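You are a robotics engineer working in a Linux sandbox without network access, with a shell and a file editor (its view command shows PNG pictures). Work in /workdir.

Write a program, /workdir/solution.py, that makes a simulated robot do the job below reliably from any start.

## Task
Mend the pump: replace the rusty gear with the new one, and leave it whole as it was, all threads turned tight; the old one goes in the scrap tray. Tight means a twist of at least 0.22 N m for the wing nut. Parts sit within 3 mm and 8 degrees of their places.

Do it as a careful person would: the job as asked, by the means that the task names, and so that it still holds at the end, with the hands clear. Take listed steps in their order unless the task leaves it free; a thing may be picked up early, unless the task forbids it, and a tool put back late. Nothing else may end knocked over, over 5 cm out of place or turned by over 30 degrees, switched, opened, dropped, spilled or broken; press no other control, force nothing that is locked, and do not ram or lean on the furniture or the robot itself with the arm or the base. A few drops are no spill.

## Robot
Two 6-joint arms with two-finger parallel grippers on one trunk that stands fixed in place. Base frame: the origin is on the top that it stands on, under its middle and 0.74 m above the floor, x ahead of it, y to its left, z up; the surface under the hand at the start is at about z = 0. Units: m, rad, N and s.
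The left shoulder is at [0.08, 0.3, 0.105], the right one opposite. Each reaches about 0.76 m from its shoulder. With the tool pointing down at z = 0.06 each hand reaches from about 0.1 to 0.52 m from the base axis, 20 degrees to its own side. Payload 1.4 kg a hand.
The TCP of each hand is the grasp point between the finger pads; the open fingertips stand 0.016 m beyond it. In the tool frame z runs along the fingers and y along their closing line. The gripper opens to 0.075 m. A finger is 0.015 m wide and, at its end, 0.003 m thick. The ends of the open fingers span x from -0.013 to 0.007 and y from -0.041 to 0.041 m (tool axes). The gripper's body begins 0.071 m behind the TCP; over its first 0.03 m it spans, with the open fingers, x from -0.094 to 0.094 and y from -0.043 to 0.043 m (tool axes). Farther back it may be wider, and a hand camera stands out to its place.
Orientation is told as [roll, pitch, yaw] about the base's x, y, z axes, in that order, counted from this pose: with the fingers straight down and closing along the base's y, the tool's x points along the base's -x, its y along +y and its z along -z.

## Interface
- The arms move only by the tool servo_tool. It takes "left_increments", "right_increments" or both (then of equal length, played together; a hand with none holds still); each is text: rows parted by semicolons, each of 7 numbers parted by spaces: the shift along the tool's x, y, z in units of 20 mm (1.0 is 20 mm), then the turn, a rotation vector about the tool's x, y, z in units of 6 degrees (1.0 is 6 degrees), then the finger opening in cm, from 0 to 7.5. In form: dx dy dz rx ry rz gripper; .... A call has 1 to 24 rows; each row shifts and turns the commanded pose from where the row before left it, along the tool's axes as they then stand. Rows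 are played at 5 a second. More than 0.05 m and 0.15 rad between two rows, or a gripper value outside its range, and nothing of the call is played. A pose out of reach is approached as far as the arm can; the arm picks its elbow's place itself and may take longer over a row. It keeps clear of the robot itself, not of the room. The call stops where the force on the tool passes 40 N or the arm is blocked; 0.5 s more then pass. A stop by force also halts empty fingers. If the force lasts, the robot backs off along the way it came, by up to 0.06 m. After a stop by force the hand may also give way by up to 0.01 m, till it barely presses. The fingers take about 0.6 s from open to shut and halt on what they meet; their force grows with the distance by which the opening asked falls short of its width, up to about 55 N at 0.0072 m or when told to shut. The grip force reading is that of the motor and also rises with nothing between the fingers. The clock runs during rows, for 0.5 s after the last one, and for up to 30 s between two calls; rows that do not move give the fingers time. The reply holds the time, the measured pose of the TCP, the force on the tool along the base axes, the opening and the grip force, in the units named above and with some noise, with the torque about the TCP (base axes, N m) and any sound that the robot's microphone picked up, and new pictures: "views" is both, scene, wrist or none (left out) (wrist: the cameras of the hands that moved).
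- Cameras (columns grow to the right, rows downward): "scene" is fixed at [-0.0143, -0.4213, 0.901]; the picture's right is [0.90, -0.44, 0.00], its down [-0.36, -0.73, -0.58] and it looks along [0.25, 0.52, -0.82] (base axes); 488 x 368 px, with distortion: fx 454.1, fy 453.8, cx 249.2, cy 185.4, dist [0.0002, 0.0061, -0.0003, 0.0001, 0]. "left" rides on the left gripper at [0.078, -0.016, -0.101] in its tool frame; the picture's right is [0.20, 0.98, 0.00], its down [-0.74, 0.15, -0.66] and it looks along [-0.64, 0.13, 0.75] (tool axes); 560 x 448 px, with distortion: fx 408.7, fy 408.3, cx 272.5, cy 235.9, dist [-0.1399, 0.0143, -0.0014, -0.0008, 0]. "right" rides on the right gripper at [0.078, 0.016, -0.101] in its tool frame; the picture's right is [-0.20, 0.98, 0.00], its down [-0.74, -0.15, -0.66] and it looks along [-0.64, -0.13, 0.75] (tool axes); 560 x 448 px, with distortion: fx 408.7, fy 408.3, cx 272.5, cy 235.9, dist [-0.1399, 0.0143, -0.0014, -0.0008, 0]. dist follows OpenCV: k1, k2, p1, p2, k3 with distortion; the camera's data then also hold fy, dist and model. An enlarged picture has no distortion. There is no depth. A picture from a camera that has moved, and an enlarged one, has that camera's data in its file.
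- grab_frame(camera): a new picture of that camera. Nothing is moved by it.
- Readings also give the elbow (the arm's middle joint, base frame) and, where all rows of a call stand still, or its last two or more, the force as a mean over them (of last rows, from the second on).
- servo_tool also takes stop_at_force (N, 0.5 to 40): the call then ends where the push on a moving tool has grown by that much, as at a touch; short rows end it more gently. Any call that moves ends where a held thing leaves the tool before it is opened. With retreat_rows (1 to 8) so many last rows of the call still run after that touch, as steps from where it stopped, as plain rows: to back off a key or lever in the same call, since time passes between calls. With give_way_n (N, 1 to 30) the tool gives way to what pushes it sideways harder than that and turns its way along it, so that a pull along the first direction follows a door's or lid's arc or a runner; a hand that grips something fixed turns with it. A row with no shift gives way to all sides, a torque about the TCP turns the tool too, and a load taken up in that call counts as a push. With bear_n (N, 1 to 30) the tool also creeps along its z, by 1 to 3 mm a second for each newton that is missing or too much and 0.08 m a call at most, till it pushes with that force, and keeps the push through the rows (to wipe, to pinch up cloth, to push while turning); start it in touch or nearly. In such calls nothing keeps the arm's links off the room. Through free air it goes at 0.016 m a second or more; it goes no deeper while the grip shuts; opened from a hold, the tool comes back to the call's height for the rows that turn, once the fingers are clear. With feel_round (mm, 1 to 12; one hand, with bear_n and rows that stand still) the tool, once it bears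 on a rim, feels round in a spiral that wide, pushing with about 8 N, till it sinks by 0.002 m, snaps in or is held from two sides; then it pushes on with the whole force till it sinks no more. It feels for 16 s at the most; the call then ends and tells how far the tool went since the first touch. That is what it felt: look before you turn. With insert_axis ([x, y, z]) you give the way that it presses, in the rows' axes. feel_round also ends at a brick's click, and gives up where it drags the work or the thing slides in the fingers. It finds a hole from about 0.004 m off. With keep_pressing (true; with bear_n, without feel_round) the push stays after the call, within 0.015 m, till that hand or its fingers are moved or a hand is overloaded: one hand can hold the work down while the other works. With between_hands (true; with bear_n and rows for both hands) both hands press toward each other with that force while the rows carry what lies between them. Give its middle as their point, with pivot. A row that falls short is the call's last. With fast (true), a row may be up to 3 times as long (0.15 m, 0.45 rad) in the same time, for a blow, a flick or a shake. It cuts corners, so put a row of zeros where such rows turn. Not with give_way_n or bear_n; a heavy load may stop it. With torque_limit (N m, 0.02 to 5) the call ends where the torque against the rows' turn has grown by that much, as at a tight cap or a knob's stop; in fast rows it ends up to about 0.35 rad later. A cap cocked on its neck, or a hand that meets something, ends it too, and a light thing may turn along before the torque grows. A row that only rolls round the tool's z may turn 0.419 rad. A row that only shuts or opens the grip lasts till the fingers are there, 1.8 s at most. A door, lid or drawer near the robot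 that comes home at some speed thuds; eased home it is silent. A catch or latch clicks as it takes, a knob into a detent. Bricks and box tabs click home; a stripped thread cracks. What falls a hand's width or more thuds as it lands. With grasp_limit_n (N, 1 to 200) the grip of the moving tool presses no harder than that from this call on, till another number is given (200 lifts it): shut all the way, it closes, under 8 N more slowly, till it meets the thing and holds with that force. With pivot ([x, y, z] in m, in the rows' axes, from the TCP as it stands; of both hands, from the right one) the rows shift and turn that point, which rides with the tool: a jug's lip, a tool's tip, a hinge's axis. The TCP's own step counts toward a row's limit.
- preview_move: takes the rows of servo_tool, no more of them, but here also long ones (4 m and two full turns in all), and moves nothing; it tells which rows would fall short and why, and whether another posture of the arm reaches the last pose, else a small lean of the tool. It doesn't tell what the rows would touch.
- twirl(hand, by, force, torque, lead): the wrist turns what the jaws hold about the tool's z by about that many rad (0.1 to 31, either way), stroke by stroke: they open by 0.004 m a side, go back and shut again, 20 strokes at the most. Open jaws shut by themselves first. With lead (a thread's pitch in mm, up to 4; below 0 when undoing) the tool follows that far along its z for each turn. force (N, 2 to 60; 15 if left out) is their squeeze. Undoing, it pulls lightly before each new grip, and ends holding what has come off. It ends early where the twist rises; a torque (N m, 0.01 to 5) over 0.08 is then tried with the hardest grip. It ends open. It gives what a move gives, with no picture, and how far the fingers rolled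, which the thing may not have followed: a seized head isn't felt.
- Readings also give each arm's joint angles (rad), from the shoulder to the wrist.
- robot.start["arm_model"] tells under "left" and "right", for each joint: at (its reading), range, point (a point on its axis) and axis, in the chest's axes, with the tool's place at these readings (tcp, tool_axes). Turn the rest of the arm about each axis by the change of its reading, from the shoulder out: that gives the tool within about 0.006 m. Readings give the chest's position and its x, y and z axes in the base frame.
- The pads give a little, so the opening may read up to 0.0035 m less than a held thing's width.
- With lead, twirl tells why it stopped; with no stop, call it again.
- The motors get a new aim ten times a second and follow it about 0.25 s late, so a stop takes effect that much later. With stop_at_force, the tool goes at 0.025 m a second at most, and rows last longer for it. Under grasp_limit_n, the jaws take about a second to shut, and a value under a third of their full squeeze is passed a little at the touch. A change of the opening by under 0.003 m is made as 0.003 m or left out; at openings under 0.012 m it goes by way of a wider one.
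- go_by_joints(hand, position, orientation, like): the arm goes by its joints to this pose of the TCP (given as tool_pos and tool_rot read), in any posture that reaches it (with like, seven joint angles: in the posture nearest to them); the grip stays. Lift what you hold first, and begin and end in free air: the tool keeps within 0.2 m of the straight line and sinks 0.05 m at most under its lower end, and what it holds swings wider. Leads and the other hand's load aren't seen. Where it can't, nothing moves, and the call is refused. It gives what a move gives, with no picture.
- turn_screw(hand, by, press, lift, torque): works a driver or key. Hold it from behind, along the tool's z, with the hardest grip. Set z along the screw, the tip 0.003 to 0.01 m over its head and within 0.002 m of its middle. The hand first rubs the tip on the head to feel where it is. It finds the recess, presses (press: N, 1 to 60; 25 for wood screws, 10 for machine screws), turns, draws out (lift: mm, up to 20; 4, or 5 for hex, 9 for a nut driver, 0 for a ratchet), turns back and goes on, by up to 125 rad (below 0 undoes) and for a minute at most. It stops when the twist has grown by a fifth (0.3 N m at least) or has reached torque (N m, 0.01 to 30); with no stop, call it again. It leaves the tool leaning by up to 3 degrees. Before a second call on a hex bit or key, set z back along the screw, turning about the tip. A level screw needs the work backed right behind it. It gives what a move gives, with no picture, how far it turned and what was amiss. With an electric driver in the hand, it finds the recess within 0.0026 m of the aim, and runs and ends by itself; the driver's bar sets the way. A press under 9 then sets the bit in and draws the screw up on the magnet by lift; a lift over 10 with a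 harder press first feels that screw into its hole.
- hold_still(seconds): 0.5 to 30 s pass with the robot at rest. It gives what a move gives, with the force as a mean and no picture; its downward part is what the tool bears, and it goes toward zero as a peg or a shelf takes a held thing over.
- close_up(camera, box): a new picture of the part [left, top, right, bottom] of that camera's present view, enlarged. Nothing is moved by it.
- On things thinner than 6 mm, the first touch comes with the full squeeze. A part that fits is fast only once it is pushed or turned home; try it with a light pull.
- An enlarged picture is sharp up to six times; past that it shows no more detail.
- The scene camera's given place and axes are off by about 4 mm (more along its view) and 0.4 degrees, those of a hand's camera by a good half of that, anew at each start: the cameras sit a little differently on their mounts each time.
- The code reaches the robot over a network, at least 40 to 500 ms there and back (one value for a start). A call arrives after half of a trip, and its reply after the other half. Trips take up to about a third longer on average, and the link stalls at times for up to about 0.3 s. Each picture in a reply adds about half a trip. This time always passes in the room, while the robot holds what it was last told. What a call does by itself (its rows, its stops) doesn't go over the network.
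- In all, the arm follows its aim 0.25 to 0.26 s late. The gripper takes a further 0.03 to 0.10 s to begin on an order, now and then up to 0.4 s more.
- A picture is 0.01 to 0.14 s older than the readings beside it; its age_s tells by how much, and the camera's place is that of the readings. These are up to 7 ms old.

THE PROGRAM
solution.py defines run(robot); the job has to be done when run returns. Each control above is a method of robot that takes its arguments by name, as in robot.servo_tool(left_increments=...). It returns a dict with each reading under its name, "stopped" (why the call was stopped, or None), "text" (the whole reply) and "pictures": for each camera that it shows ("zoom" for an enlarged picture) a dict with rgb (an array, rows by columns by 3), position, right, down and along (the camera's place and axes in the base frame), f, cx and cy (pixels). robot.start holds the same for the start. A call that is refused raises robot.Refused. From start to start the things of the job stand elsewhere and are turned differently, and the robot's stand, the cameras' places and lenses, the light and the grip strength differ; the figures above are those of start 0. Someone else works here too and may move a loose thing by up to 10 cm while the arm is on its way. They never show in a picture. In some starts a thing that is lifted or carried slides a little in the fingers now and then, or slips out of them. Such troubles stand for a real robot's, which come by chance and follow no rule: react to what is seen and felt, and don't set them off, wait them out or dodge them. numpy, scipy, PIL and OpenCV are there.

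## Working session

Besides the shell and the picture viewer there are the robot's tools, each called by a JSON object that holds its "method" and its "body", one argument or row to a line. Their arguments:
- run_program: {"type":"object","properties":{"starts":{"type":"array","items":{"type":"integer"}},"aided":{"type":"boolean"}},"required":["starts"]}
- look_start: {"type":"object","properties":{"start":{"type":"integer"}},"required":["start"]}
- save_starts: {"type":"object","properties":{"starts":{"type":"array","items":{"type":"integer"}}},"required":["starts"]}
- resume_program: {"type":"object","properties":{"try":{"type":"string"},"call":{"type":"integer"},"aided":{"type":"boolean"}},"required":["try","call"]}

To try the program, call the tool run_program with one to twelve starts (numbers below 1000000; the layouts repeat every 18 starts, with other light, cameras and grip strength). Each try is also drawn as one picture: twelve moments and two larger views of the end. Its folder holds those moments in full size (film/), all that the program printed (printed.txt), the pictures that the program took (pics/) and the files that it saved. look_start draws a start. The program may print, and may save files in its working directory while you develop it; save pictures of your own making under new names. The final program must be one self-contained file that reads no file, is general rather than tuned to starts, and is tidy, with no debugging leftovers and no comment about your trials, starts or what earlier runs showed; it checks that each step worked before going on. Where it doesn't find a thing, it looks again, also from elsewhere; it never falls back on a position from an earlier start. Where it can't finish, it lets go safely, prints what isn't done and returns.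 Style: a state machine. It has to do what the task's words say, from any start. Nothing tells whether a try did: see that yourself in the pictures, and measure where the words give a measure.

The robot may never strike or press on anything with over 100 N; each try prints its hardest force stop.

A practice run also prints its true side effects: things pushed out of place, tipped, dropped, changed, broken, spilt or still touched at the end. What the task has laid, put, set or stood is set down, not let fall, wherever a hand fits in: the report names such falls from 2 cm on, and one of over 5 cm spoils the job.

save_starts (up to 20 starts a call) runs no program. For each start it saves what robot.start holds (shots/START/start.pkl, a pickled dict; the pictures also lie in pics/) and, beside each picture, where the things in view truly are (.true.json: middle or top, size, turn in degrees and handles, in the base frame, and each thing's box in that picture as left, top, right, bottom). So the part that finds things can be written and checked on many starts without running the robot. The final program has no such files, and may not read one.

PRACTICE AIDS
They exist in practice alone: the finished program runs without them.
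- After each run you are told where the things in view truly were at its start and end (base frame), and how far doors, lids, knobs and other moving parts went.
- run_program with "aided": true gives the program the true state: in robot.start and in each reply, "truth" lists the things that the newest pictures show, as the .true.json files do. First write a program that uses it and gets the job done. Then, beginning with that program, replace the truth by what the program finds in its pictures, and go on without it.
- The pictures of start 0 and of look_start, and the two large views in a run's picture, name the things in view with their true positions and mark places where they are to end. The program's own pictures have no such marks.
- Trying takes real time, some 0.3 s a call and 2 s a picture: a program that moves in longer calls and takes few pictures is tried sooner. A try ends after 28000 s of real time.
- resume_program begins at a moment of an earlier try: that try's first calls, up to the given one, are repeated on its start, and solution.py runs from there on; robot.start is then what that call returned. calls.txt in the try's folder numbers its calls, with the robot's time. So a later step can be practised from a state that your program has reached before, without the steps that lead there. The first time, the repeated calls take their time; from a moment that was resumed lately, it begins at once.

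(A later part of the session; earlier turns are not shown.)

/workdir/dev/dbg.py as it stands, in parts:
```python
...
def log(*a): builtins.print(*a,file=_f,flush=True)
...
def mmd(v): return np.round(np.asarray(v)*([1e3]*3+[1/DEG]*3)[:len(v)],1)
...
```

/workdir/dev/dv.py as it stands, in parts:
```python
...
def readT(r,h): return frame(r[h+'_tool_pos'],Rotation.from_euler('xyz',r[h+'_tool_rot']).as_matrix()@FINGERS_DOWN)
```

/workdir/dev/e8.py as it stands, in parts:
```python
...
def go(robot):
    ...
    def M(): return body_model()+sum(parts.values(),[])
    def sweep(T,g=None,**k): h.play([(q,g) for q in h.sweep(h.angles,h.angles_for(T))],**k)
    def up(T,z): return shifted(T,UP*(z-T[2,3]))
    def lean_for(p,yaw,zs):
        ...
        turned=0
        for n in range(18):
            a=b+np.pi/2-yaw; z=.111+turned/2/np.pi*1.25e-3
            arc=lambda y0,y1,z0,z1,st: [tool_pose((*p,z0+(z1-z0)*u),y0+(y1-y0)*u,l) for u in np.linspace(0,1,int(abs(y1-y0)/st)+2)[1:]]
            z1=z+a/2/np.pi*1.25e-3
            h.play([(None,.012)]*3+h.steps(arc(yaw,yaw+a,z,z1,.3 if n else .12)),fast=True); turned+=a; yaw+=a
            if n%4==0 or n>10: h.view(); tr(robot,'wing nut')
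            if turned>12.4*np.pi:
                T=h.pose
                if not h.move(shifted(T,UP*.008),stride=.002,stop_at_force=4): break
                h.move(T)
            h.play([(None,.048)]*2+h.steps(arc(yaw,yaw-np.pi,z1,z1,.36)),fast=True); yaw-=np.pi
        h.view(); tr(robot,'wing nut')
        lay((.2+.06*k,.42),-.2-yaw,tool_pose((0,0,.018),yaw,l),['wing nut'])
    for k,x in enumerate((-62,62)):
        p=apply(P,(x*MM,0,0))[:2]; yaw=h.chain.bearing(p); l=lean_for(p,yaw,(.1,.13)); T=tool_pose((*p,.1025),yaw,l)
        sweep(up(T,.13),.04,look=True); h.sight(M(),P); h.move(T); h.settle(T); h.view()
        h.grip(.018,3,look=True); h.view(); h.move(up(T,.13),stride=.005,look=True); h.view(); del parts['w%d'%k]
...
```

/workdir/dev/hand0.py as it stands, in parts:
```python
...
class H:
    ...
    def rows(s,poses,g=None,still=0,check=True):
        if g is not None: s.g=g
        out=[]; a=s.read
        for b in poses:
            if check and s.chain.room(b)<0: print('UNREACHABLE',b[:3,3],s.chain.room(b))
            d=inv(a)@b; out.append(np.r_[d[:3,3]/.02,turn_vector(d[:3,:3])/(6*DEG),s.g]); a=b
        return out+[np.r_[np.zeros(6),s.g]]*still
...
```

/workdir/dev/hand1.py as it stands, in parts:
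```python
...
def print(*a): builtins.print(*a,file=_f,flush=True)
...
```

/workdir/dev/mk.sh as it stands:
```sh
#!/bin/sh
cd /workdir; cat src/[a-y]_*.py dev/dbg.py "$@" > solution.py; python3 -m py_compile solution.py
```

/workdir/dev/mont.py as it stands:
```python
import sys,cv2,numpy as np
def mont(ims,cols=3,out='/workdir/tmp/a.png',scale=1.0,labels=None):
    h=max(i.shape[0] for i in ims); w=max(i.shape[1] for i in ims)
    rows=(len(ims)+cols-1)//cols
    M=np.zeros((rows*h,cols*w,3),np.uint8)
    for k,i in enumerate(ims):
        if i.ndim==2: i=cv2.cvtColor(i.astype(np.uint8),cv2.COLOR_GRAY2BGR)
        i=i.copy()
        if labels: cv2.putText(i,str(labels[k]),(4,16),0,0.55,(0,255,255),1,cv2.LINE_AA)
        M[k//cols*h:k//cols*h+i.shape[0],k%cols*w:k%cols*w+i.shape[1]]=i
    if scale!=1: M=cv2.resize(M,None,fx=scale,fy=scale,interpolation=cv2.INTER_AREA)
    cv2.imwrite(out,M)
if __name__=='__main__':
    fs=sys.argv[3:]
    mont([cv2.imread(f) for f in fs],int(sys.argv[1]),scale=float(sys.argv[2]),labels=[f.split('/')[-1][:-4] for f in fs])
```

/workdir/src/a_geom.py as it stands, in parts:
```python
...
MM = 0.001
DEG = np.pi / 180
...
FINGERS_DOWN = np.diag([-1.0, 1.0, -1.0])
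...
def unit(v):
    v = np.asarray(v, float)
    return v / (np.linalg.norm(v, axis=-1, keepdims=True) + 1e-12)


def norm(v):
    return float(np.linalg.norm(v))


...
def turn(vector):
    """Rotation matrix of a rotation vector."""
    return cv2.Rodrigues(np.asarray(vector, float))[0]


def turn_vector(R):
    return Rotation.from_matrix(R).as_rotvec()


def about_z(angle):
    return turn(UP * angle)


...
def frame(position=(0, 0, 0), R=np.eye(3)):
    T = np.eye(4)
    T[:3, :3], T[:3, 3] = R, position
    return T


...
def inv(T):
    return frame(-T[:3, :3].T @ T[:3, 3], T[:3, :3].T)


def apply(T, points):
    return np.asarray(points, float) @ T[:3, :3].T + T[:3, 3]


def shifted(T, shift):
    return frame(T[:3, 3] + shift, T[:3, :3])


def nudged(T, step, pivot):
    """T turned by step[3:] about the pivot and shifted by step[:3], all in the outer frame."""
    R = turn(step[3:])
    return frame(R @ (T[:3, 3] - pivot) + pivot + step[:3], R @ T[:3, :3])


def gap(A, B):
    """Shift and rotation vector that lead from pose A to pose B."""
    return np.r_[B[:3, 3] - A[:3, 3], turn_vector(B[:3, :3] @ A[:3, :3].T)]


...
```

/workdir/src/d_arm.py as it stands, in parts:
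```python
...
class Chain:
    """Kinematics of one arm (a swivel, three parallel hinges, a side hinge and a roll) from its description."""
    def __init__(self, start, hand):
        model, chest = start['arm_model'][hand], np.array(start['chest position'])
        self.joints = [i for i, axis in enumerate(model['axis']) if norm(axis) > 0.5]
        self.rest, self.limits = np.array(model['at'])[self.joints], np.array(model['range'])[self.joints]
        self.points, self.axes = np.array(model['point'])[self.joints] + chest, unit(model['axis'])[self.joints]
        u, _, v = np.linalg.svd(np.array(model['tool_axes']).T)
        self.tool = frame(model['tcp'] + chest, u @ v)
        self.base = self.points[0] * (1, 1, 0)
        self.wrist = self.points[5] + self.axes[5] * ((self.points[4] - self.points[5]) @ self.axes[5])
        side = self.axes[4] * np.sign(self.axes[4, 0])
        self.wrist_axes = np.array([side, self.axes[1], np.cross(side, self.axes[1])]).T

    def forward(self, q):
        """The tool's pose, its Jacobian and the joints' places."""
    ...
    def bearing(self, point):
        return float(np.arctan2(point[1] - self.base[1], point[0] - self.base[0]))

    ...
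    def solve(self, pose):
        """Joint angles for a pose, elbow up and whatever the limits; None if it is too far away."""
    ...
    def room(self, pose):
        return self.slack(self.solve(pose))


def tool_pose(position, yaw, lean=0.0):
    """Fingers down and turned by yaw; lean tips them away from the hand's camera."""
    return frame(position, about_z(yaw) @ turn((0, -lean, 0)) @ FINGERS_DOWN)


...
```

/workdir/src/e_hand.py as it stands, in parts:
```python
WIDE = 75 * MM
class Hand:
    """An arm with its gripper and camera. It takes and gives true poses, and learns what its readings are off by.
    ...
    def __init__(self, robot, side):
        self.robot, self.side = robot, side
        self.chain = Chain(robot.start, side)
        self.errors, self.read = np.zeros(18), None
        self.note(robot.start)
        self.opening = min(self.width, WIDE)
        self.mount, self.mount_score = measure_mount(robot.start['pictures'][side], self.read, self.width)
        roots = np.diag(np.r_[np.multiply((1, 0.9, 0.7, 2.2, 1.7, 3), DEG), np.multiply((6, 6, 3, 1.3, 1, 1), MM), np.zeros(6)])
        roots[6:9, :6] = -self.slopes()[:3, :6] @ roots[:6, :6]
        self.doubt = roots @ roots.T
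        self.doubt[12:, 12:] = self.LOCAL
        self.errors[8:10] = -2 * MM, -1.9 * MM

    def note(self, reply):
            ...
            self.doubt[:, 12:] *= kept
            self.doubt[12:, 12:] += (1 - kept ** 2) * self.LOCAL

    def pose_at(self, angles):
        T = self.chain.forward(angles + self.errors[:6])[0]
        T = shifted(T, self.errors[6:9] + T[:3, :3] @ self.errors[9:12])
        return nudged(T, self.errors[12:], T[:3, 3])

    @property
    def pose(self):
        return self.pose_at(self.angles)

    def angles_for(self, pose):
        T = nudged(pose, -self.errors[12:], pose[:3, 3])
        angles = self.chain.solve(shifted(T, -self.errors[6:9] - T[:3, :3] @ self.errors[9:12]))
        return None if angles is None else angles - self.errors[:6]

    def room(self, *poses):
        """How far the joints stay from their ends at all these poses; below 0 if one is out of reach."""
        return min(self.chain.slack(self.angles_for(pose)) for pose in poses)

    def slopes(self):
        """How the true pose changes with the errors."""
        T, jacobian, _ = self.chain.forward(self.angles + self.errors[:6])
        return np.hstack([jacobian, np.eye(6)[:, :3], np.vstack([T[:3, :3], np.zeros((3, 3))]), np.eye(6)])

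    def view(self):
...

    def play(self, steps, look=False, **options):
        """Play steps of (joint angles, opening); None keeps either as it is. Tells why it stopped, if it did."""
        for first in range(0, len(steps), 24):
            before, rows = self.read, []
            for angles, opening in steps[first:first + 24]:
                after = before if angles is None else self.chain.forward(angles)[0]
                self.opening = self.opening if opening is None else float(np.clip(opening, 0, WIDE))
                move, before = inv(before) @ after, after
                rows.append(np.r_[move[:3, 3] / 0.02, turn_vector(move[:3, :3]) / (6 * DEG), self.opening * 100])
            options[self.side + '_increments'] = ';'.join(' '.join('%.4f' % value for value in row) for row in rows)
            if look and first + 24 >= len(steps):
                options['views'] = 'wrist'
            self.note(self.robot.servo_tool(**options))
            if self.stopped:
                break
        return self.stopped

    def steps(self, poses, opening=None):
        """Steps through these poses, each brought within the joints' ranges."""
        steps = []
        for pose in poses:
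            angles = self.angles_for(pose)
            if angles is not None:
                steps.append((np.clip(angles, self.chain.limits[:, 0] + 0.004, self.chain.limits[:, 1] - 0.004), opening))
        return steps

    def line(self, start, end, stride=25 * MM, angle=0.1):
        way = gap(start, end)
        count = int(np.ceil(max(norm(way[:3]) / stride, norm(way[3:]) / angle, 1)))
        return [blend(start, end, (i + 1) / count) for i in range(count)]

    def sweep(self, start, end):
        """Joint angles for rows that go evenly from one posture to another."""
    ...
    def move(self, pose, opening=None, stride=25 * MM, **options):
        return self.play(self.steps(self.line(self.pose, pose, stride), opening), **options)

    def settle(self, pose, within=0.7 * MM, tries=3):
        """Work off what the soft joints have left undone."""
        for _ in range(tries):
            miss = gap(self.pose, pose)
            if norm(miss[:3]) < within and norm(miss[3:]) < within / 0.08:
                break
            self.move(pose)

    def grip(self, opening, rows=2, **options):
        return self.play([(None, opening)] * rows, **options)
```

```bash
cd /workdir; cat > tmp/fric.py <<'EOF'
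exec(open('/workdir/dev/dv.py').read())
def survey_pose(chain,side,b,r,z,rel,lean):
    s=1 if side=='left' else -1
    b,rel,lean=s*b*DEG,s*rel*DEG,lean*DEG
    return frame(chain.base+[r*np.cos(b),r*np.sin(b),z],about_z(b)@turn((0,-lean,0))@about_z(rel)@FINGERS_DOWN)
ALL=[]
for d in sorted(glob.glob('/workdir/runs/010_*')):
    n=int(d.split('start')[1]); L=pickle.load(open(d+'/log.pkl','rb')); st=L[0][2]
    tt=[t for t in st['truth'] if t['name']=='pump cover']; c=np.array(tt[0]['centre']) if tt else np.array([.34,.12,.07])
    for side in ('right','left'):
        ch=Chain(st,side); T0=readT(st,side); dd=T0[:3,3]-ch.base; b=np.arctan2(dd[1],dd[0])
        tg=[frame(ch.base+[.22*np.cos(b),.22*np.sin(b),.19],about_z(b)@turn((0,-.2,0))@FINGERS_DOWN)]
        tg+=[survey_pose(ch,side,*p) for p in [(45,.22,.26,88,24),(-15,.22,.21,88,12),(15,.18,.2,-22,12),(-30,.18,.2,-66,12),(-45,.14,.2,-88,24)]]
        s=1 if side=='left' else -1; b=ch.bearing(c); r=norm((c-ch.base)[:2])
        for db,rr,z,rel,lean in [(0,r-.06,.2,0,15),(8,r-.04,.19,-50,20),(-8,r-.04,.19,50,20),(0,r-.1,.17,0,5)]:
            T=survey_pose(ch,side,s*b/DEG+db,min(rr,.33),z,rel,lean)
            if ch.room(T)>0: tg.append(T)
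        tg.append(survey_pose(ch,side,30,.17,.18,0,5))
        rs=[r for t,h,r in L[1:] if h==side]
        assert len(rs)==len(tg)
        cmd=T0.copy(); meas=T0; rows=[]
        for T,r in zip(tg,rs):
            if 'out of reach' in r['text']: break
            c2=cmd@inv(meas)@T; m2=readT(r,side)
            rows.append((ch.solve(m2)-ch.solve(c2),ch.solve(c2)-ch.solve(cmd),ch.solve(m2),gap(T,m2))); cmd,meas=c2,m2
        e=np.array([x[0] for x in rows])/DEG; dq=np.array([x[1] for x in rows])/DEG; q=np.array([x[2] for x in rows])
        if n in(36,45) and side=='left':
            for a,b_ in zip(e,dq): print(np.round(a,2),np.round(b_))
        out=[]
        for j in range(6):
            A=np.c_[np.ones(len(e)),np.clip(dq[:,j]/3,-1,1)]
            if j==4: A=np.c_[A,np.sin(q[:,5])]
            x=np.linalg.lstsq(A,e[:,j],rcond=None)[0]; out.append('%5.2f%+.2f%s(%.2f)'%(x[0],x[1],'%+.2fs'%x[2] if j==4 else '',np.std(e[:,j]-A@x)))
        print(n,side[0],len(e),*out,np.round(np.sqrt((np.array([x[3][:3] for x in rows])**2).sum(1).mean())*1e3,1))
EOF
python3 tmp/fric.py
```

```text
36 r 11  0.07-0.33(0.29)  0.04-0.16(0.35) -0.66+0.41(0.57)  0.21-0.09(0.27) -0.51-0.31-0.02s(0.23) -0.15-0.29(0.27) 2.7
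[-0.34  0.27 -0.64  0.43 -0.25 -0.11] [  0. -14.  -0.   3.   0.  -1.]
[ 0.05 -0.34  0.33 -0.07  0.28 -0.4 ] [-61. -13.  -2.   4.  -7.  73.]
[ 0.13 -0.21  0.01  0.33 -0.5  -0.12] [62.  6.  4.  1.  3.  2.]
[-0.25 -0.07 -0.13  0.29 -0.66 -0.15] [-11.  -2.   2.  -1.   5. -92.]
[-0.14 -0.31  0.1  -0.22 -0.54  0.37] [ 54.  -4.   4.   1.   2. -36.]
[-1.07  0.05 -0.83 -0.26 -1.24 -0.61] [ 32. -20.  11.  -0.   9.  -8.]
[ 0.17  0.1  -0.27 -0.06 -0.24 -0.04] [-30.  25. -15.  -4. -11.  61.]
[ 0.5  -0.2   0.16 -0.32 -0.48  0.83] [  2.  -4.   6.  -7.   2. -40.]
[ 0.32 -0.05 -0.25 -0.13 -0.23 -0.38] [-5.  0. -1.  1. -7. 80.]
[ 0.4  -0.06 -0.18 -0.33 -0.65  0.53] [  3.   2.   2.  10.   3. -39.]
[ 0.15 -0.26  0.28  0.29 -0.43  0.2 ] [-75.   4.  -6.   1.   1.  -1.]
36 l 11 -0.01-0.11(0.41) -0.10-0.00(0.18) -0.11-0.09(0.34) -0.02+0.09(0.27) -0.39-0.25+0.23s(0.19) -0.03-0.23(0.36) 2.5
38 r 11  0.27+0.06(0.22)  0.07+0.06(0.20) -0.37-0.01(0.47)  0.18-0.12(0.27) -0.24-0.22-0.11s(0.14)  0.19-0.35(0.20) 2.7
38 l 11  0.14+0.12(0.23)  0.10-0.01(0.22) -0.14+0.08(0.24)  0.04-0.17(0.18) -0.25-0.11+0.18s(0.18)  0.08-0.32(0.33) 2.7
39 r 11  0.20+0.12(0.38) -0.14-0.20(0.21) -0.34+0.11(0.40)  0.14-0.04(0.18) -0.41-0.23-0.17s(0.22)  0.16-0.51(0.40) 3.0
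39 l 11  0.37-0.03(0.29) -0.07-0.17(0.28) -0.24-0.01(0.45)  0.02-0.10(0.36) -0.80-0.16+0.02s(0.40)  0.21-0.31(0.24) 3.1
41 r 11  0.19-0.20(0.28)  0.01-0.12(0.19) -0.55+0.25(0.43)  0.20+0.03(0.28) -0.56-0.15+0.09s(0.25)  0.04-0.23(0.18) 2.0
41 l 11  0.13-0.13(0.30)  0.02-0.07(0.21) -0.40+0.11(0.24)  0.12-0.02(0.32) -0.53-0.23+0.15s(0.30)  0.15-0.23(0.30) 2.6
42 r 11  0.17-0.13(0.17) -0.05-0.04(0.22) -0.50+0.41(0.58)  0.01-0.11(0.39) -0.67-0.29+0.11s(0.30)  0.09-0.24(0.12) 2.7
42 l 11  0.31-0.13(0.17)  0.18-0.10(0.21) -0.48-0.10(0.37)  0.11-0.09(0.37) -0.68-0.14+0.18s(0.42)  0.28-0.27(0.31) 3.1
44 r 11  0.17+0.11(0.20) -0.04-0.15(0.24) -0.33-0.15(0.41)  0.23-0.22(0.31) -0.58-0.20+0.04s(0.20)  0.06-0.30(0.31) 2.7
44 l 11  0.18-0.11(0.19)  0.06-0.03(0.19) -0.31+0.01(0.28) -0.01-0.14(0.42) -0.31-0.26+0.01s(0.30)  0.04-0.28(0.44) 3.6
45 r 11  0.14-0.11(0.34) -0.07-0.08(0.30) -0.43+0.34(0.65)  0.02-0.19(0.32) -0.48-0.35-0.01s(0.12)  0.03-0.09(0.32) 2.8
[-0.39  0.4  -0.18 -0.28 -0.12 -0.  ] [  2. -35.  25.  -2.   0. -12.]
[ 0.24 -0.11  0.31 -0.12  0.26 -0.21] [-75. -13.  -3.   5.  -7.  73.]
[-0.18 -0.12 -0.22  0.58 -1.08 -0.77] [63.  6.  5.  0.  4.  2.]
[-0.12 -0.11 -0.24  0.75 -0.98  0.13] [-11.  -2.   2.  -1.   5. -91.]
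[ 0.08 -0.34 -0.3  -0.27 -1.09  0.12] [ 53.  -4.   4.   1.   1. -37.]
[-0.07 -0.21 -0.69 -0.99 -1.02 -0.11] [ 32. -20.  11.   0.   9.  -7.]
[ 0.21 -0.22 -0.43 -0.31 -1.08 -0.35] [-30.  25. -15.  -3. -10.  60.]
[ 0.86 -0.1  -0.79 -0.34 -1.46  1.23] [  2.  -4.   6.  -8.   3. -40.]
[ 0.05 -0.14 -0.33 -0.71 -1.52 -0.52] [-5.  0.  0.  1. -6. 79.]
[ 0.19 -0.17 -0.79 -0.6  -1.68  0.34] [  3.   2.   1.  11.   3. -38.]
[ 0.72  0.15  1.16 -0.34 -1.42  0.2 ] [-75.   4.  -7.   0.   1.  -1.]
45 l 11  0.15-0.08(0.35) -0.09-0.01(0.19) -0.12-0.39(0.42) -0.24-0.15(0.48) -0.97-0.18+0.17s(0.52) -0.08-0.38(0.36) 3.1
48 r 11  0.19-0.05(0.30)  0.26+0.14(0.23) -0.91+0.45(0.66)  0.32-0.25(0.53) -0.65-0.32-0.05s(0.27)  0.03-0.36(0.36) 3.0
48 l 11  0.21-0.11(0.29) -0.07-0.21(0.31) -0.27-0.17(0.46)  0.07-0.04(0.27) -0.60-0.19+0.15s(0.42)  0.09-0.33(0.27) 3.5
49 r 11  0.20+0.01(0.22)  0.14-0.08(0.18) -0.59+0.11(0.45)  0.36-0.09(0.32) -0.40-0.24+0.07s(0.21)  0.03-0.35(0.22) 2.5
49 l 11  0.26+0.02(0.21) -0.03-0.13(0.13) -0.42+0.04(0.40)  0.21-0.23(0.32) -0.63-0.17+0.27s(0.32)  0.19-0.27(0.25) 2.7
50 r 11  0.20-0.03(0.15)  0.00-0.09(0.25) -0.46+0.05(0.40)  0.25-0.03(0.23) -0.31-0.27+0.07s(0.17)  0.05-0.05(0.21) 2.1
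50 l 11  0.28+0.03(0.31)  0.01+0.03(0.26) -0.13+0.06(0.48) -0.35-0.31(0.40) -0.65-0.25+0.11s(0.33)  0.11-0.24(0.30) 3.4
51 r 11  0.31-0.15(0.26) -0.03-0.15(0.19) -0.63+0.22(0.52)  0.22-0.06(0.33) -0.60-0.33+0.09s(0.27)  0.11-0.27(0.23) 2.6
51 l 11  0.34+0.09(0.18) -0.03-0.05(0.08) -0.24+0.02(0.32)  0.01-0.02(0.24) -0.68-0.09+0.12s(0.38)  0.35-0.16(0.31) 2.2
53 r 11  0.38-0.03(0.27) -0.02-0.19(0.23) -0.44+0.21(0.58)  0.09-0.09(0.30) -0.62-0.23-0.02s(0.34)  0.19-0.38(0.31) 2.5
53 l 11  0.30+0.07(0.44) -0.20-0.22(0.31) -0.21-0.19(0.42)  0.16-0.14(0.46) -0.57-0.33-0.12s(0.32)  0.17-0.33(0.31) 3.5
```

```bash
cd /workdir; cat > dev/e9.py <<'EOF'
def run(robot):
    h=Hand(robot,'left'); ch=h.chain; h.errors[:]=0
    def raw(poses,**k):
        rows=[]
        for a,b in zip(poses,poses[1:]):
            m=inv(a)@b; rows.append(np.r_[m[:3,3]/.02,turn_vector(m[:3,:3])/(6*DEG),4.8])
        for i in range(0,len(rows),24): r=robot.servo_tool(left_increments=';'.join(' '.join('%.5f'%v for v in row) for row in rows[i:i+24]),**k)
        rep(r,poses[-1],str(len(rows))+str(k or ''))
    def rep(r,T,tag):
        h.note(r); log('%-16s t=%.1f'%(tag,r['t']),mmd(gap(T,h.read)),np.round((h.angles-ch.solve(T))/DEG,2),*[l[:100] for l in r['text'].split('\n') if not l.startswith(('t:','left_','right_','chest','left joints','right joints'))])
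    T0=h.read; raw([T0,T0]); rep(robot.hold_still(seconds=1),T0,'hold')
    A=tool_pose((.34,.25,.13),-np.pi/2-.18); raw([T0]+h.line(T0,A)); rep(robot.hold_still(seconds=1),A,'hold')
    def arc(n,tilt,off): return [A@frame(off,turn(tilt))@frame(R=about_z(-np.pi*k/n))@inv(frame(off,turn(tilt))) for k in range(n+1)]
    for name,way,k in (('pure',arc(8,(0,0,0),(0,0,0)),{}),('purefast',arc(8,(0,0,0),(0,0,0)),dict(fast=True)),('genfast',arc(9,(.03,.02,0),(.003,.002,0)),dict(fast=True)),('genslow',arc(24,(.03,.02,0),(.003,.002,0)),{})):
        log(name)
        for i in range(2):
            raw(way,**k); 
            if i: rep(robot.hold_still(seconds=.5),way[-1],'hold')
            raw(way[::-1],**k)
            if i: rep(robot.hold_still(seconds=.5),way[0],'hold')
    log('steps')
    T=A
    for ax in range(3):
        for s in [1]*5+[-1]*6+[1]:
            U=shifted(T,np.eye(3)[ax]*s*.7*MM); raw([T,U]); T=U
EOF
sh dev/mk.sh dev/e9.py
```

```text
(no output)
```

{"method": "run_program", "body": {
  "starts": [43]
}}

```text
start 43: the program ran to its end; ended at 96 s after 64 calls; force stops 0; side effects: none; picture: runs/012_start43/film.png
truly, at the start (base frame, m): drive gear middle [0.34, 0.135, 0.058], turned -90.0 degrees; new gear middle [0.163, 0.101, 0.033], turned -170.0 degrees; wear plate middle [0.34, 0.12, 0.059], turned -90.0 degrees; pump cover middle [0.34, 0.12, 0.077], turned -90.0 degrees; thick washer middle [0.34, 0.182, 0.089], turned -90.0 degrees; thick washer middle [0.34, 0.058, 0.089], turned -90.0 degrees; wing nut middle [0.34, 0.182, 0.104], turned -90.0 degrees; wing nut middle [0.34, 0.058, 0.104], turned -90.0 degrees; scrap top [0.458, -0.167, 0.004], turned -67.0 degrees; scrap tray middle [0.458, -0.167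, 0.018], turned -67.0 degrees; pump leaflet middle [0.54, 0.162, 0.133], turned -87.0 degrees; gear block middle [0.26, -0.145, 0.013], turned -90.0 degrees; wiper roll middle [0.64, 0.62, 0.095], turned -90.0 degrees
truly, at the end (base frame, m): drive gear middle [0.34, 0.135, 0.058], turned -90.0 degrees; new gear middle [0.163, 0.101, 0.033], turned -170.0 degrees; wear plate middle [0.34, 0.12, 0.059], turned -90.0 degrees; pump cover middle [0.34, 0.12, 0.077], turned -90.0 degrees; thick washer middle [0.34, 0.182, 0.089], turned -90.0 degrees; thick washer middle [0.34, 0.058, 0.089], turned -90.0 degrees; wing nut middle [0.34, 0.182, 0.104], turned -90.0 degrees; wing nut middle [0.34, 0.058, 0.104], turned -90.0 degrees; scrap top [0.458, -0.167, 0.004], turned -67.0 degrees; scrap tray middle [0.458, -0.167, 0.018], turned -67.0 degrees; pump leaflet middle [0.54, 0.162, 0.133], turned -87.0 degrees; gear block middle [0.26, -0.145, 0.013], turned -90.0 degrees
```

```bash
cd /workdir; cut -c1-210 runs/012_start43/log.txt | sed 's/  */ /g'
```

```text
1 t=1.2 [ 0.1 -0.1 0.1 -0.1 -0.1 -0. ] [-0.03 -0.03 0.01 -0.04 -0.11 -0.03]
hold t=2.8 [ 0.1 -0.1 0.1 -0.1 -0.1 -0. ] [-0.03 -0.03 0.01 -0.04 -0.11 -0.03]
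18 t=7.0 [ 1.2 0.8 0.6 -0.1 0.4 0.2] [-0.36 0.51 -0.71 0.51 -0.22 -0.14]
hold t=8.6 [ 0.9 0.3 0.4 -0.2 0.4 0.1] [-0.28 0.46 -0.62 0.47 -0.28 -0.17]
pure
8 t=10.8 [-0.8 0.1 -0.1 -0.2 0.3 -0.5] [-0.11 0.2 -0.15 0.27 -0.17 -0.61]
8 t=13.0 [ 0. 0.3 0.6 -0.1 0.3 0.1] [-0.15 0.24 -0.41 0.44 -0.16 -0.05]
8 t=15.2 [ 0.4 0. 0.5 -0.1 0.3 -0.6] [-0.06 0.47 -0.59 0.42 -0.12 -0.68]
hold t=16.4 [ 0.4 0.6 0.5 -0.1 0.3 -0.5] [-0.18 0.45 -0.56 0.42 -0.12 -0.68]
8 t=18.6 [-0.1 0.9 0.5 -0.2 0.3 0.2] [-0.35 0.11 -0.28 0.35 -0.32 -0.19]
hold t=19.7 [ 0. 1. 0.6 -0.2 0.3 0.2] [-0.34 0.13 -0.32 0.38 -0.26 -0.18]
purefast
8{'fast': True} t=21.9 [-0.3 0.6 0.8 -0.2 0.3 -0.4] [-0.24 0.3 -0.45 0.48 -0.23 -0.64]
8{'fast': True} t=24.3 [-0.6 0.9 0. -0.1 0.2 0.3] [-0.22 0.01 -0.03 0.17 -0.14 0.11]
8{'fast': True} t=26.5 [-0.3 0.7 -0.5 -0.2 0.4 -0.2] [-0.23 0.36 -0.23 0.3 -0.16 -0.45]
hold t=27.6 [-0.4 0.7 -0.5 -0.2 0.4 -0.2] [-0.23 0.34 -0.21 0.3 -0.16 -0.44]
8{'fast': True} t=29.8 [-0.2 0.7 1. -0.1 0.3 0.1] [-0.24 0.11 -0.38 0.46 -0.2 -0.14]
hold t=30.9 [-0.2 0.8 1. -0.1 0.3 0.2] [-0.26 0.12 -0.39 0.47 -0.2 -0.04]
genfast
9{'fast': True} t=33.4 [ 1.2 -0.3 0.2 -0.1 -0.3 -0.5] [ 0.04 0.01 -0.08 -0.3 -0.02 -0.47]
9{'fast': True} t=35.8 [-0.8 0.3 -0.2 -0.2 0.2 0.1] [-0.15 -0.1 0.11 0.07 -0.24 -0.04]
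9{'fast': True} t=38.2 [ 1.5 -0.2 0.9 -0. -0.2 -0.4] [ 0.03 0.18 -0.42 -0.01 -0.01 -0.42]
hold t=39.3 [ 1.3 -0.2 0.8 -0.2 -0.2 -0.4] [-0.03 0.15 -0.34 -0.04 -0.12 -0.48]
9{'fast': True} t=41.7 [0.7 0.3 2.1 0.2 0.1 0.4] [ 0.01 0.34 -0.8 0.61 0.21 0.45]
hold t=42.8 [0.7 0.4 2.1 0.2 0.1 0.5] [-0.01 0.34 -0.8 0.61 0.21 0.49]
genslow
24 t=48.2 [ 0.3 0.1 1.4 0.2 -0.2 -0.2] [ 0.1 -0.09 -0.26 0.14 0.21 -0.1 ]
24 t=53.6 [ 0.4 -0.4 1. 0.3 -0.1 0.5] [ 0.2 0.24 -0.43 0.24 0.29 0.7 ]
24 t=59.0 [-1.5 0.4 0.8 -0. -0.2 -0.3] [-0.07 -0.45 0.32 -0.06 -0. -0.4 ]
hold t=60.1 [-1.5 0.4 0.8 -0. -0.2 -0.4] [-0.06 -0.44 0.3 -0.06 0. -0.5 ]
24 t=65.5 [-2.4 0.3 0.8 0. 0. 0.1] [ 0.1 -0.5 0.34 0.15 0. 0.2 ]
hold t=66.6 [-2.5 0.4 0.7 0. 0. 0.1] [ 0.08 -0.52 0.39 0.13 0. 0.19]
steps
1 t=67.4 [-3.2 0.4 0.7 0. 0. 0.1] [ 0.13 -0.67 0.55 0.12 0. 0.23]
1 t=68.2 [-3.9 0.1 0.7 0. 0. -0. ] [ 0.23 -0.81 0.7 0.11 0. 0.22]
1 t=69.0 [-3.5 -0.9 -0.4 0.1 0.1 -0.1] [ 0.45 -0.55 0.69 -0.01 0.1 0.38]
1 t=69.9 [-2.8 -1. -0.5 0.1 -0. -0. ] [ 0.43 -0.49 0.66 -0.15 0.12 0.42]
1 t=70.7 [-3.5 -1. -0.4 0.1 -0. -0. ] [ 0.48 -0.64 0.79 -0.14 0.12 0.47]
1 t=71.5 [-2.7 -1. -0.4 0.1 -0. -0. ] [ 0.43 -0.47 0.61 -0.12 0.12 0.41]
1 t=72.3 [-2.1 -0.8 -0.3 0.1 -0. -0. ] [ 0.35 -0.36 0.47 -0.09 0.12 0.34]
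1 t=73.1 [-1.6 -1.4 -0.1 0.1 -0. -0.1] [ 0.43 -0.22 0.28 -0.04 0.12 0.36]
1 t=74.0 [-1.8 -1.5 0.5 0. -0.2 -0.1] [ 0.45 -0.42 0.34 -0.08 0.09 0.38]
1 t=74.8 [-2. -1. 0.4 0. -0.1 -0.1] [ 0.36 -0.45 0.39 -0.05 0.08 0.29]
1 t=75.6 [-1.3 -1. 0.4 0. -0.1 -0.1] [ 0.32 -0.3 0.24 -0.04 0.08 0.25]
1 t=76.4 [-1.9 -0.8 0.5 0. -0.1 -0.1] [ 0.32 -0.44 0.36 -0.03 0.08 0.25]
1 t=77.2 [-1.3 -1.3 0.8 0.1 -0.2 0.1] [ 0.41 -0.3 0.15 -0.01 0.14 0.51]
1 t=78.0 [-1.3 -1.6 0.7 0.1 -0.2 0.1] [ 0.47 -0.28 0.15 -0.03 0.14 0.57]
1 t=78.8 [-2.2 -0.9 0.3 0.1 -0. 0.2] [ 0.37 -0.34 0.31 0.05 0.12 0.59]
1 t=79.6 [-2.3 -0.3 -0.1 0.1 -0. 0.2] [ 0.26 -0.4 0.47 -0.05 0.12 0.48]
1 t=80.5 [-2.6 0.2 -0.3 0.1 0.1 0.2] [ 0.18 -0.4 0.5 0.02 0.1 0.4 ]
1 t=81.3 [-2.9 0.2 -0.4 0.1 0.1 -0. ] [ 0.2 -0.5 0.63 -0.01 0.1 0.19]
1 t=82.1 [-2.2 0.5 0.4 0.1 -0. -0. ] [ 0.11 -0.47 0.43 0.06 0.11 0.1 ]
1 t=82.9 [-1.8 -0.3 1.4 -0. -0.2 -0.2] [ 0.19 -0.53 0.24 0.12 0.03 0.01]
1 t=83.7 [-1.9 -0.1 1.2 -0. -0.2 -0.2] [ 0.16 -0.57 0.32 0.07 0.03 -0.02]
1 t=84.5 [-1.9 -0.6 1. -0. -0.2 -0.3] [ 0.26 -0.55 0.35 0.03 0.03 -0.04]
1 t=85.3 [-2.1 -0.9 0.1 0.1 -0. -0.3] [ 0.38 -0.4 0.42 -0. 0.11 0.08]
1 t=86.1 [-2.1 -1.3 0.2 0.1 -0. -0.2] [ 0.45 -0.35 0.35 0.02 0.11 0.27]
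1 t=86.9 [-1.9 -1.2 0.2 0.1 -0.1 -0.2] [ 0.43 -0.42 0.42 -0.09 0.13 0.25]
1 t=87.7 [-2. -0.7 -0.7 0.1 -0.1 -0.1] [ 0.34 -0.46 0.67 -0.3 0.13 0.27]
1 t=88.5 [-1.2 -0.8 -0.4 -0. -0.2 -0.1] [ 0.25 -0.36 0.47 -0.28 0.03 0.18]
1 t=89.4 [-2.1 -0.8 -0.7 0.1 -0.1 -0.2] [ 0.37 -0.49 0.7 -0.3 0.13 0.18]
1 t=90.2 [-2. -0.8 -1.4 0.1 -0.1 -0.2] [ 0.36 -0.48 0.84 -0.46 0.13 0.18]
1 t=91.0 [-2. -0.4 -0.6 0.1 -0.1 -0.1] [ 0.28 -0.48 0.67 -0.28 0.13 0.21]
1 t=91.8 [-1.9 -0.3 -0.1 0.1 -0.1 -0.1] [ 0.26 -0.47 0.54 -0.16 0.13 0.19]
1 t=92.6 [-2.9 0.1 -0.8 0.1 0. -0. ] [ 0.23 -0.54 0.77 -0.16 0.11 0.22]
1 t=93.4 [-2.9 -0.1 -0.2 0.1 0.1 -0.1] [ 0.27 -0.48 0.57 0.04 0.1 0.2 ]
1 t=94.2 [-2.5 -0.6 0.3 0.1 0.1 -0.1] [ 0.33 -0.36 0.33 0.16 0.1 0.26]
1 t=95.0 [-1.7 -0.5 0.2 0.1 0.1 -0.1] [ 0.26 -0.21 0.19 0.14 0.1 0.19]
1 t=95.8 [-1.7 -0.7 -0.4 0.1 0.1 -0.1] [ 0.3 -0.19 0.31 0.01 0.1 0.23]
```

```bash
cd /workdir; cat > tmp/rt.py <<'EOF'
exec(open('/workdir/dev/dv.py').read())
st=pickle.load(open('/workdir/runs/010_start39/log.pkl','rb'))[0][2]
def mmd(v): return np.round(np.asarray(v)*([1e3]*3+[1/DEG]*3)[:len(v)],2)
for n in (1,7,13):
  st=pickle.load(open('/workdir/shots/%d/start.pkl'%n,'rb'))
  for side in ('left','right'):
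    ch=Chain(st,side); s=1 if side=='left' else -1
    print(n,side,[mmd(gap(T,ch.forward(ch.solve(T))[0])).tolist() for T in [tool_pose((.34,s*.182,.111),s*y) for y in (-1.95,1.15)]])
print(st['arm_model']['left'])
EOF
python3 tmp/rt.py; ls runs/011_start43; head -c 1500 runs/011_start43/calls.txt
```

```text
1 left [[0.3, -0.91, -0.19, -0.31, -0.1, -0.0], [-0.85, -0.42, 0.19, -0.14, 0.29, 0.0]]
1 right [[0.35, 1.04, -0.22, 0.36, -0.12, 0.0], [-0.98, 0.47, 0.22, 0.16, 0.34, -0.0]]
7 left [[0.43, -1.27, -0.26, -0.44, -0.15, -0.0], [-1.19, -0.57, 0.27, -0.2, 0.41, 0.0]]
7 right [[0.43, 1.26, -0.26, 0.44, -0.15, 0.0], [-1.19, 0.56, 0.27, 0.2, 0.41, -0.0]]
13 left [[0.34, -1.02, -0.21, -0.35, -0.12, -0.0], [-0.96, -0.46, 0.22, -0.16, 0.33, 0.0]]
13 right [[0.25, 0.52, -0.1, 0.18, -0.09, 0.0], [-0.66, 0.42, 0.18, 0.15, 0.23, -0.0]]
{'at': [0.00454, 0.43092, 0.0, 1.29626, 1.40935, 1.56573, 0.00855], 'range': [[-2.58309, 3.01942], [-1.53589, 2.05949], [0.0, 0.0], [0.03491, 3.05433], [-1.53589, 1.53589], [0.03491, 3.10669], [-2.05949, 2.05949]], 'point': [[0.06, 0.3, -0.0409], [0.08, 0.2999, 0.0], [0.08, 0.2999, 0.0], [0.1903, 0.2994, 0.2399], [0.4416, 0.2983, 0.261], [0.4815, 0.2981, 0.1872], [0.4422, 0.2981, 0.1517]], 'axis': [[0.0, 0.0, -1.0], [0.0045, 1.0, 0.0], [0.0, 0.0, 0.0], [0.0045, 1.0, 0.0], [0.0045, 1.0, 0.0], [1.0, -0.0045, 0.0051], [-0.0051, 0.005, 1.0]], 'slides': [False, False, False, False, False, False, False], 'tcp': [0.3989, 0.2973, 0.0205], 'tool_axes': [[-1.0, -0.0041, -0.0051], [-0.0041, 1.0, -0.005], [0.0051, -0.005, -1.0]]}
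calls.txt
film
film.png
log.pkl
log.txt
pics
printed.txt
solution.py
z0.png
1 2.2 s servo_tool
2 4.7 s servo_tool
3 7.7 s servo_tool
4 9.4 s servo_tool
5 9.5 s close_up
6 12.2 s servo_tool
7 13.5 s servo_tool
8 14.3 s servo_tool
9 15.2 s servo_tool
10 16.0 s servo_tool
11 16.1 s grab_frame
12 17.1 s servo_tool
13 17.9 s servo_tool
14 18.7 s servo_tool
15 24.3 s servo_tool
16 25.4 s servo_tool
17 25.5 s grab_frame
18 28.6 s servo_tool
19 32.2 s servo_tool
20 35.2 s servo_tool
21 38.8 s servo_tool
22 42.0 s servo_tool
23 45.9 s servo_tool
24 48.9 s servo_tool
25 53.3 s servo_tool
26 53.4 s grab_frame
27 56.6 s servo_tool
28 60.2 s servo_tool
29 63.7 s servo_tool
30 67.4 s servo_tool
31 70.8 s servo_tool
32 75.4 s servo_tool
33 78.5 s servo_tool
34 82.1 s servo_tool
35 82.2 s grab_frame
36 85.7 s servo_tool
37 89.3 s servo_tool
38 91.1 s servo_tool
```

```bash
cd /workdir; grep -o "stopped in row.*" runs/00[4-9]*/log.txt | cut -d: -f2- | sed 's/row [0-9]*/row N/' | sort | uniq -c | cut -c1-420 | head; python3 - <<'EOF'
s=open('src/d_arm.py').read()
s=s.replace('''        self.base = self.points[0] * (1, 1, 0)
''','''        askew = np.arcsin(self.axes[5] @ self.axes[3]) * np.sign(np.cross(self.axes[5], self.axes[4]) @ self.axes[3])
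        square = nudged(np.eye(4), np.r_[0, 0, 0, self.axes[4] * askew], self.points[4])
        self.axes[5], self.points[5] = square[:3, :3] @ self.axes[5], apply(square, self.points[5])
        self.tool, self.rest[4] = square @ self.tool, self.rest[4] + askew
        self.base = self.points[0] * (1, 1, 0)
''')
open('src/d_arm.py','w').write(s)
EOF
python3 tmp/rt.py | head -6; grep -v "^$" runs/011_start43/log.txt | grep -o "stopped in.*" | head -1; python3 - <<'EOF'
import pickle
L=pickle.load(open('/workdir/runs/008_start1/log.pkl','rb'))
seen=set()
for t,h,r in L:
    if r.get('stopped') and r['stopped'][-60:] not in seen: seen.add(r['stopped'][-60:]); print(r['stopped'])
print([r for t,h,r in L if t=='in'][0]['text'])
EOF
```

```text
      1 stopped in row N (left hand): the force on the tool changed by as much as was asked; the commanded pose now lies on the row's line, as far along as the tool got stopped in row 11 (left hand): the force on the tool changed by as much as was asked; the commanded pose now lies on the row's line, as far along as the tool got
      2 stopped in row N (left hand): the force on the tool changed by as much as was asked; the commanded pose now lies on the row's line, as far along as the tool got stopped in row 2 (left hand): the force on the tool changed by as much as was asked; the commanded pose now lies on the row's line, as far along as the tool got
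      6 stopped in row N (left hand): the force on the tool changed by as much as was asked; the commanded pose now lies on the row's line, as far along as the tool got stopped in row 3 (left hand): the force on the tool changed by as much as was asked; the commanded pose now lies on the row's line, as far along as the tool got
      1 stopped in row N (left hand): the force on the tool changed by as much as was asked; the commanded pose now lies on the row's line, as far along as the tool got stopped in row 4 (left hand): the force on the tool changed by as much as was asked; the commanded pose now lies on the row's line, as far along as the tool got
      1 stopped in row N (left hand): the held thing left the tool; the commanded pose is now the measured one stopped in row 3 (left hand): the held thing left the tool; the commanded pose is now the measured one
      1 stopped in row N (left hand): the held thing left the tool; the commanded pose is now the measured one stopped in row 4 (left hand): the held thing left the tool; the commanded pose is now the measured one
      1 stopped in row N (left hand): the torque grew by the amount asked; the commanded pose is now the measured one stopped in row 7 (left hand): the torque grew by the amount asked; the commanded pose is now the measured one
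1 left [[-0.0, -0.01, 0.0, 0.0, -0.0, 0.0], [-0.0, -0.01, 0.0, -0.0, -0.0, -0.0]]
1 right [[0.01, -0.0, 0.0, -0.0, -0.0, -0.0], [0.0, 0.0, 0.0, 0.0, -0.0, 0.0]]
7 left [[0.01, 0.0, 0.0, 0.0, -0.0, -0.0], [0.0, -0.0, 0.0, -0.0, -0.0, 0.0]]
7 right [[0.01, -0.01, 0.0, -0.0, -0.0, -0.0], [0.0, -0.0, 0.0, 0.0, -0.0, 0.0]]
13 left [[0.0, 0.0, 0.0, 0.0, -0.0, -0.0], [0.0, -0.01, 0.0, -0.0, -0.0, 0.0]]
13 right [[-0.0, 0.0, -0.0, 0.0, 0.0, 0.0], [-0.0, -0.01, -0.0, -0.0, 0.0, 0.0]]
stopped in row 14 (left hand): the held thing left the tool; the commanded pose is now the stopped in row 14 (left hand): the held thing left the tool; the commanded pose is now the measured one
stopped in row 11 (left hand): the force on the tool changed by as much as was asked; the commanded pose now lies on the row's line, as far along as the tool got
stopped in row 4 (left hand): the held thing left the tool; the commanded pose is now the measured one
t: 182.2
left_tool_pos: [0.3397, 0.1814, 0.1175]
left_tool_rot: [0.01, -0.009, -1.56]
left_force: [1.7, -1.7, 4.7]
left_ft_torque: [-0.02, -0.04, 0.06]
left_width: 0.0151
left_gripper_force: 13.7
left_joint angles: [0.524, 0.185, 0.0, 1.653, 1.292, 1.567, -1.037]
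left_elbow: [0.119, 0.2661, 0.3649]
right_tool_pos: [0.3987, -0.2974, 0.1309]
right_tool_rot: [0.005, -0.004, -0.005]
right_force: [0.1, 0.2, -0.5]
right_ft_torque: [0.0, 0.01, 0.0]
right_width: 0.0751
right_gripper_force: 0.0
right_joint angles: [0.003, 0.433, 0.0, 1.271, 1.433, 1.566, 0.01]
right_elbow: [0.1912, -0.299, 0.3451]
left joints allow a turn about the tool's z of: [0.873, -3.316]
chest position: [0.0, -0.0001, 0.105]
chest axes: [[1.0, 0.0, 0.0], [0.0, 1.0, 0.0], [0.0, 0.0, 1.0]]
```

```bash
cd /workdir
python3 - <<'EOF'
s=open('src/e_hand.py').read()
a=s.index("    def play("); b=s.index("    def steps(")
s=s[:a]+'''    def play(self, steps, look=False, **options):
        """Play steps of (joint angles, opening); None keeps either as it is. Tells why it stopped, if it did."""
        for first in range(0, len(steps), 24):
            aims, rows = [self.aim], []
            for angles, opening in steps[first:first + 24]:
                aim = aims[-1] if angles is None else self.chain.forward(angles)[0]
                aims.append(aim if angles is None else nudged(aim, self.trim, aim[:3, 3]))
                self.opening = self.opening if opening is None else float(np.clip(opening, 0, WIDE))
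                move = inv(aims[-2]) @ aims[-1]
                rows.append(np.r_[move[:3, 3] / 0.02, turn_vector(move[:3, :3]) / (6 * DEG), self.opening * 100])
            options[self.side + '_increments'] = ';'.join(' '.join('%.5f' % value for value in row) for row in rows)
            if look and first + 24 >= len(steps):
                options['views'] = 'wrist'
            reply = self.robot.servo_tool(**options)
            self.note(reply)
            self.aim = aims[-1]
            if "on the row's line" in reply['text'] or 'bear_n' in options:
                way = unit(aims[-1][:3, 3] - aims[0][:3, 3]) if self.stopped else self.read[:3, 2]
                self.aim = min(aims, key=lambda aim: norm(gap(aim, self.read) * (1, 1, 1, 0.1, 0.1, 0.1)))
                self.aim = shifted(self.aim, way * (way @ (self.read - self.aim)[:3, 3]))
            if (self.stopped and "on the row's line" not in reply['text']) or 'out of reach' in reply['text']:
                self.aim, self.trim = self.read, np.zeros(6)
            if self.stopped:
                break
        return self.stopped

'''+s[b:]
s=s.replace('''        self.opening = min(self.width, WIDE)
''','''        self.aim, self.trim, self.opening = self.read, np.zeros(6), min(self.width, WIDE)
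''')
s=s.replace('''    def angles_for(''','''    @property
    def aimed(self):
        """The joint angles that the arm was last sent to."""
        angles = self.chain.solve(nudged(self.aim, -self.trim, self.aim[:3, 3]))
        return self.angles if angles is None else angles

    @property
    def goal(self):
        return self.pose_at(self.aimed)

    def angles_for(''')
s=s.replace("self.line(self.pose, pose, stride)","self.line(self.goal, pose, stride)")
a=s.index("    def settle("); b=s.index("    def grip(")
s=s[:a]+'''    def settle(self, pose, within=0.8 * MM, tries=3):
        """In free air: go to a pose close by, and aim off for what the soft joints leave undone."""
        for _ in range(tries):
            miss = gap(self.pose, pose)
            if norm(miss[:3]) < within and norm(miss[3:]) < within / 0.08:
                break
            goal = self.goal
            self.trim = self.trim + gap(self.pose, goal)
            self.play(self.steps(self.line(goal, pose)))

'''+s[b:]
open('src/e_hand.py','w').write(s)
s=open('dev/e8.py').read()
s=s.replace("def sweep(T,g=None,**k): h.play([(q,g) for q in h.sweep(h.angles,h.angles_for(T))],**k)","def sweep(T,g=None,**k):\n        q=h.aimed; h.trim=np.zeros(6); h.play([(q,g) for q in h.sweep(q,h.angles_for(T))],**k)")
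s=s.replace("T=h.pose\n","T=h.goal\n")
open('dev/e8.py','w').write(s)
EOF
sh dev/mk.sh dev/e8.py
```

```text
(no output)
```

{"method": "run_program", "body": {
  "starts": [43],
  "aided": true
}}

```text
start 43: the program ran to its end; ended at 379 s after 197 calls; force stops 0; side effects: none; picture: runs/013_start43/film.png
truly, at the start (base frame, m): drive gear middle [0.34, 0.135, 0.058], turned -90.0 degrees; new gear middle [0.163, 0.101, 0.033], turned -170.0 degrees; wear plate middle [0.34, 0.12, 0.059], turned -90.0 degrees; pump cover middle [0.34, 0.12, 0.077], turned -90.0 degrees; thick washer middle [0.34, 0.182, 0.089], turned -90.0 degrees; thick washer middle [0.34, 0.058, 0.089], turned -90.0 degrees; wing nut middle [0.34, 0.182, 0.104], turned -90.0 degrees; wing nut middle [0.34, 0.058, 0.104], turned -90.0 degrees; scrap top [0.458, -0.167, 0.004], turned -67.0 degrees; scrap tray middle [0.458, -0.167, 0.018], turned -67.0 degrees; pump leaflet middle [0.54, 0.162, 0.133], turned -87.0 degrees; gear block middle [0.26, -0.145, 0.013], turned -90.0 degrees; wiper roll middle [0.64, 0.62, 0.095], turned -90.0 degrees
truly, at the end (base frame, m): drive gear middle [0.34, 0.135, 0.058], turned -90.0 degrees; new gear middle [0.163, 0.101, 0.033], turned -170.0 degrees; wear plate middle [0.251, 0.309, 0.004], turned -91.0 degrees; pump cover middle [0.36, 0.308, 0.014], turned -91.0 degrees; thick washer middle [0.322, 0.419, 0.004], turned -51.0 degrees; thick washer middle [0.383, 0.419, 0.004], turned -34.0 degrees; wing nut middle [0.206, 0.42, 0.01], turned -31.0 degrees; wing nut middle [0.265, 0.42, 0.01], turned -32.0 degrees; rusty gear middle [0.168, 0.173, 0.033], turned -119.0 degrees; scrap top [0.458,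 -0.167, 0.004], turned -67.0 degrees; scrap tray middle [0.458, -0.167, 0.018], turned -67.0 degrees; pump leaflet middle [0.54, 0.162, 0.133], turned -87.0 degrees; gear block middle [0.26, -0.145, 0.013], turned -90.0 degrees
```

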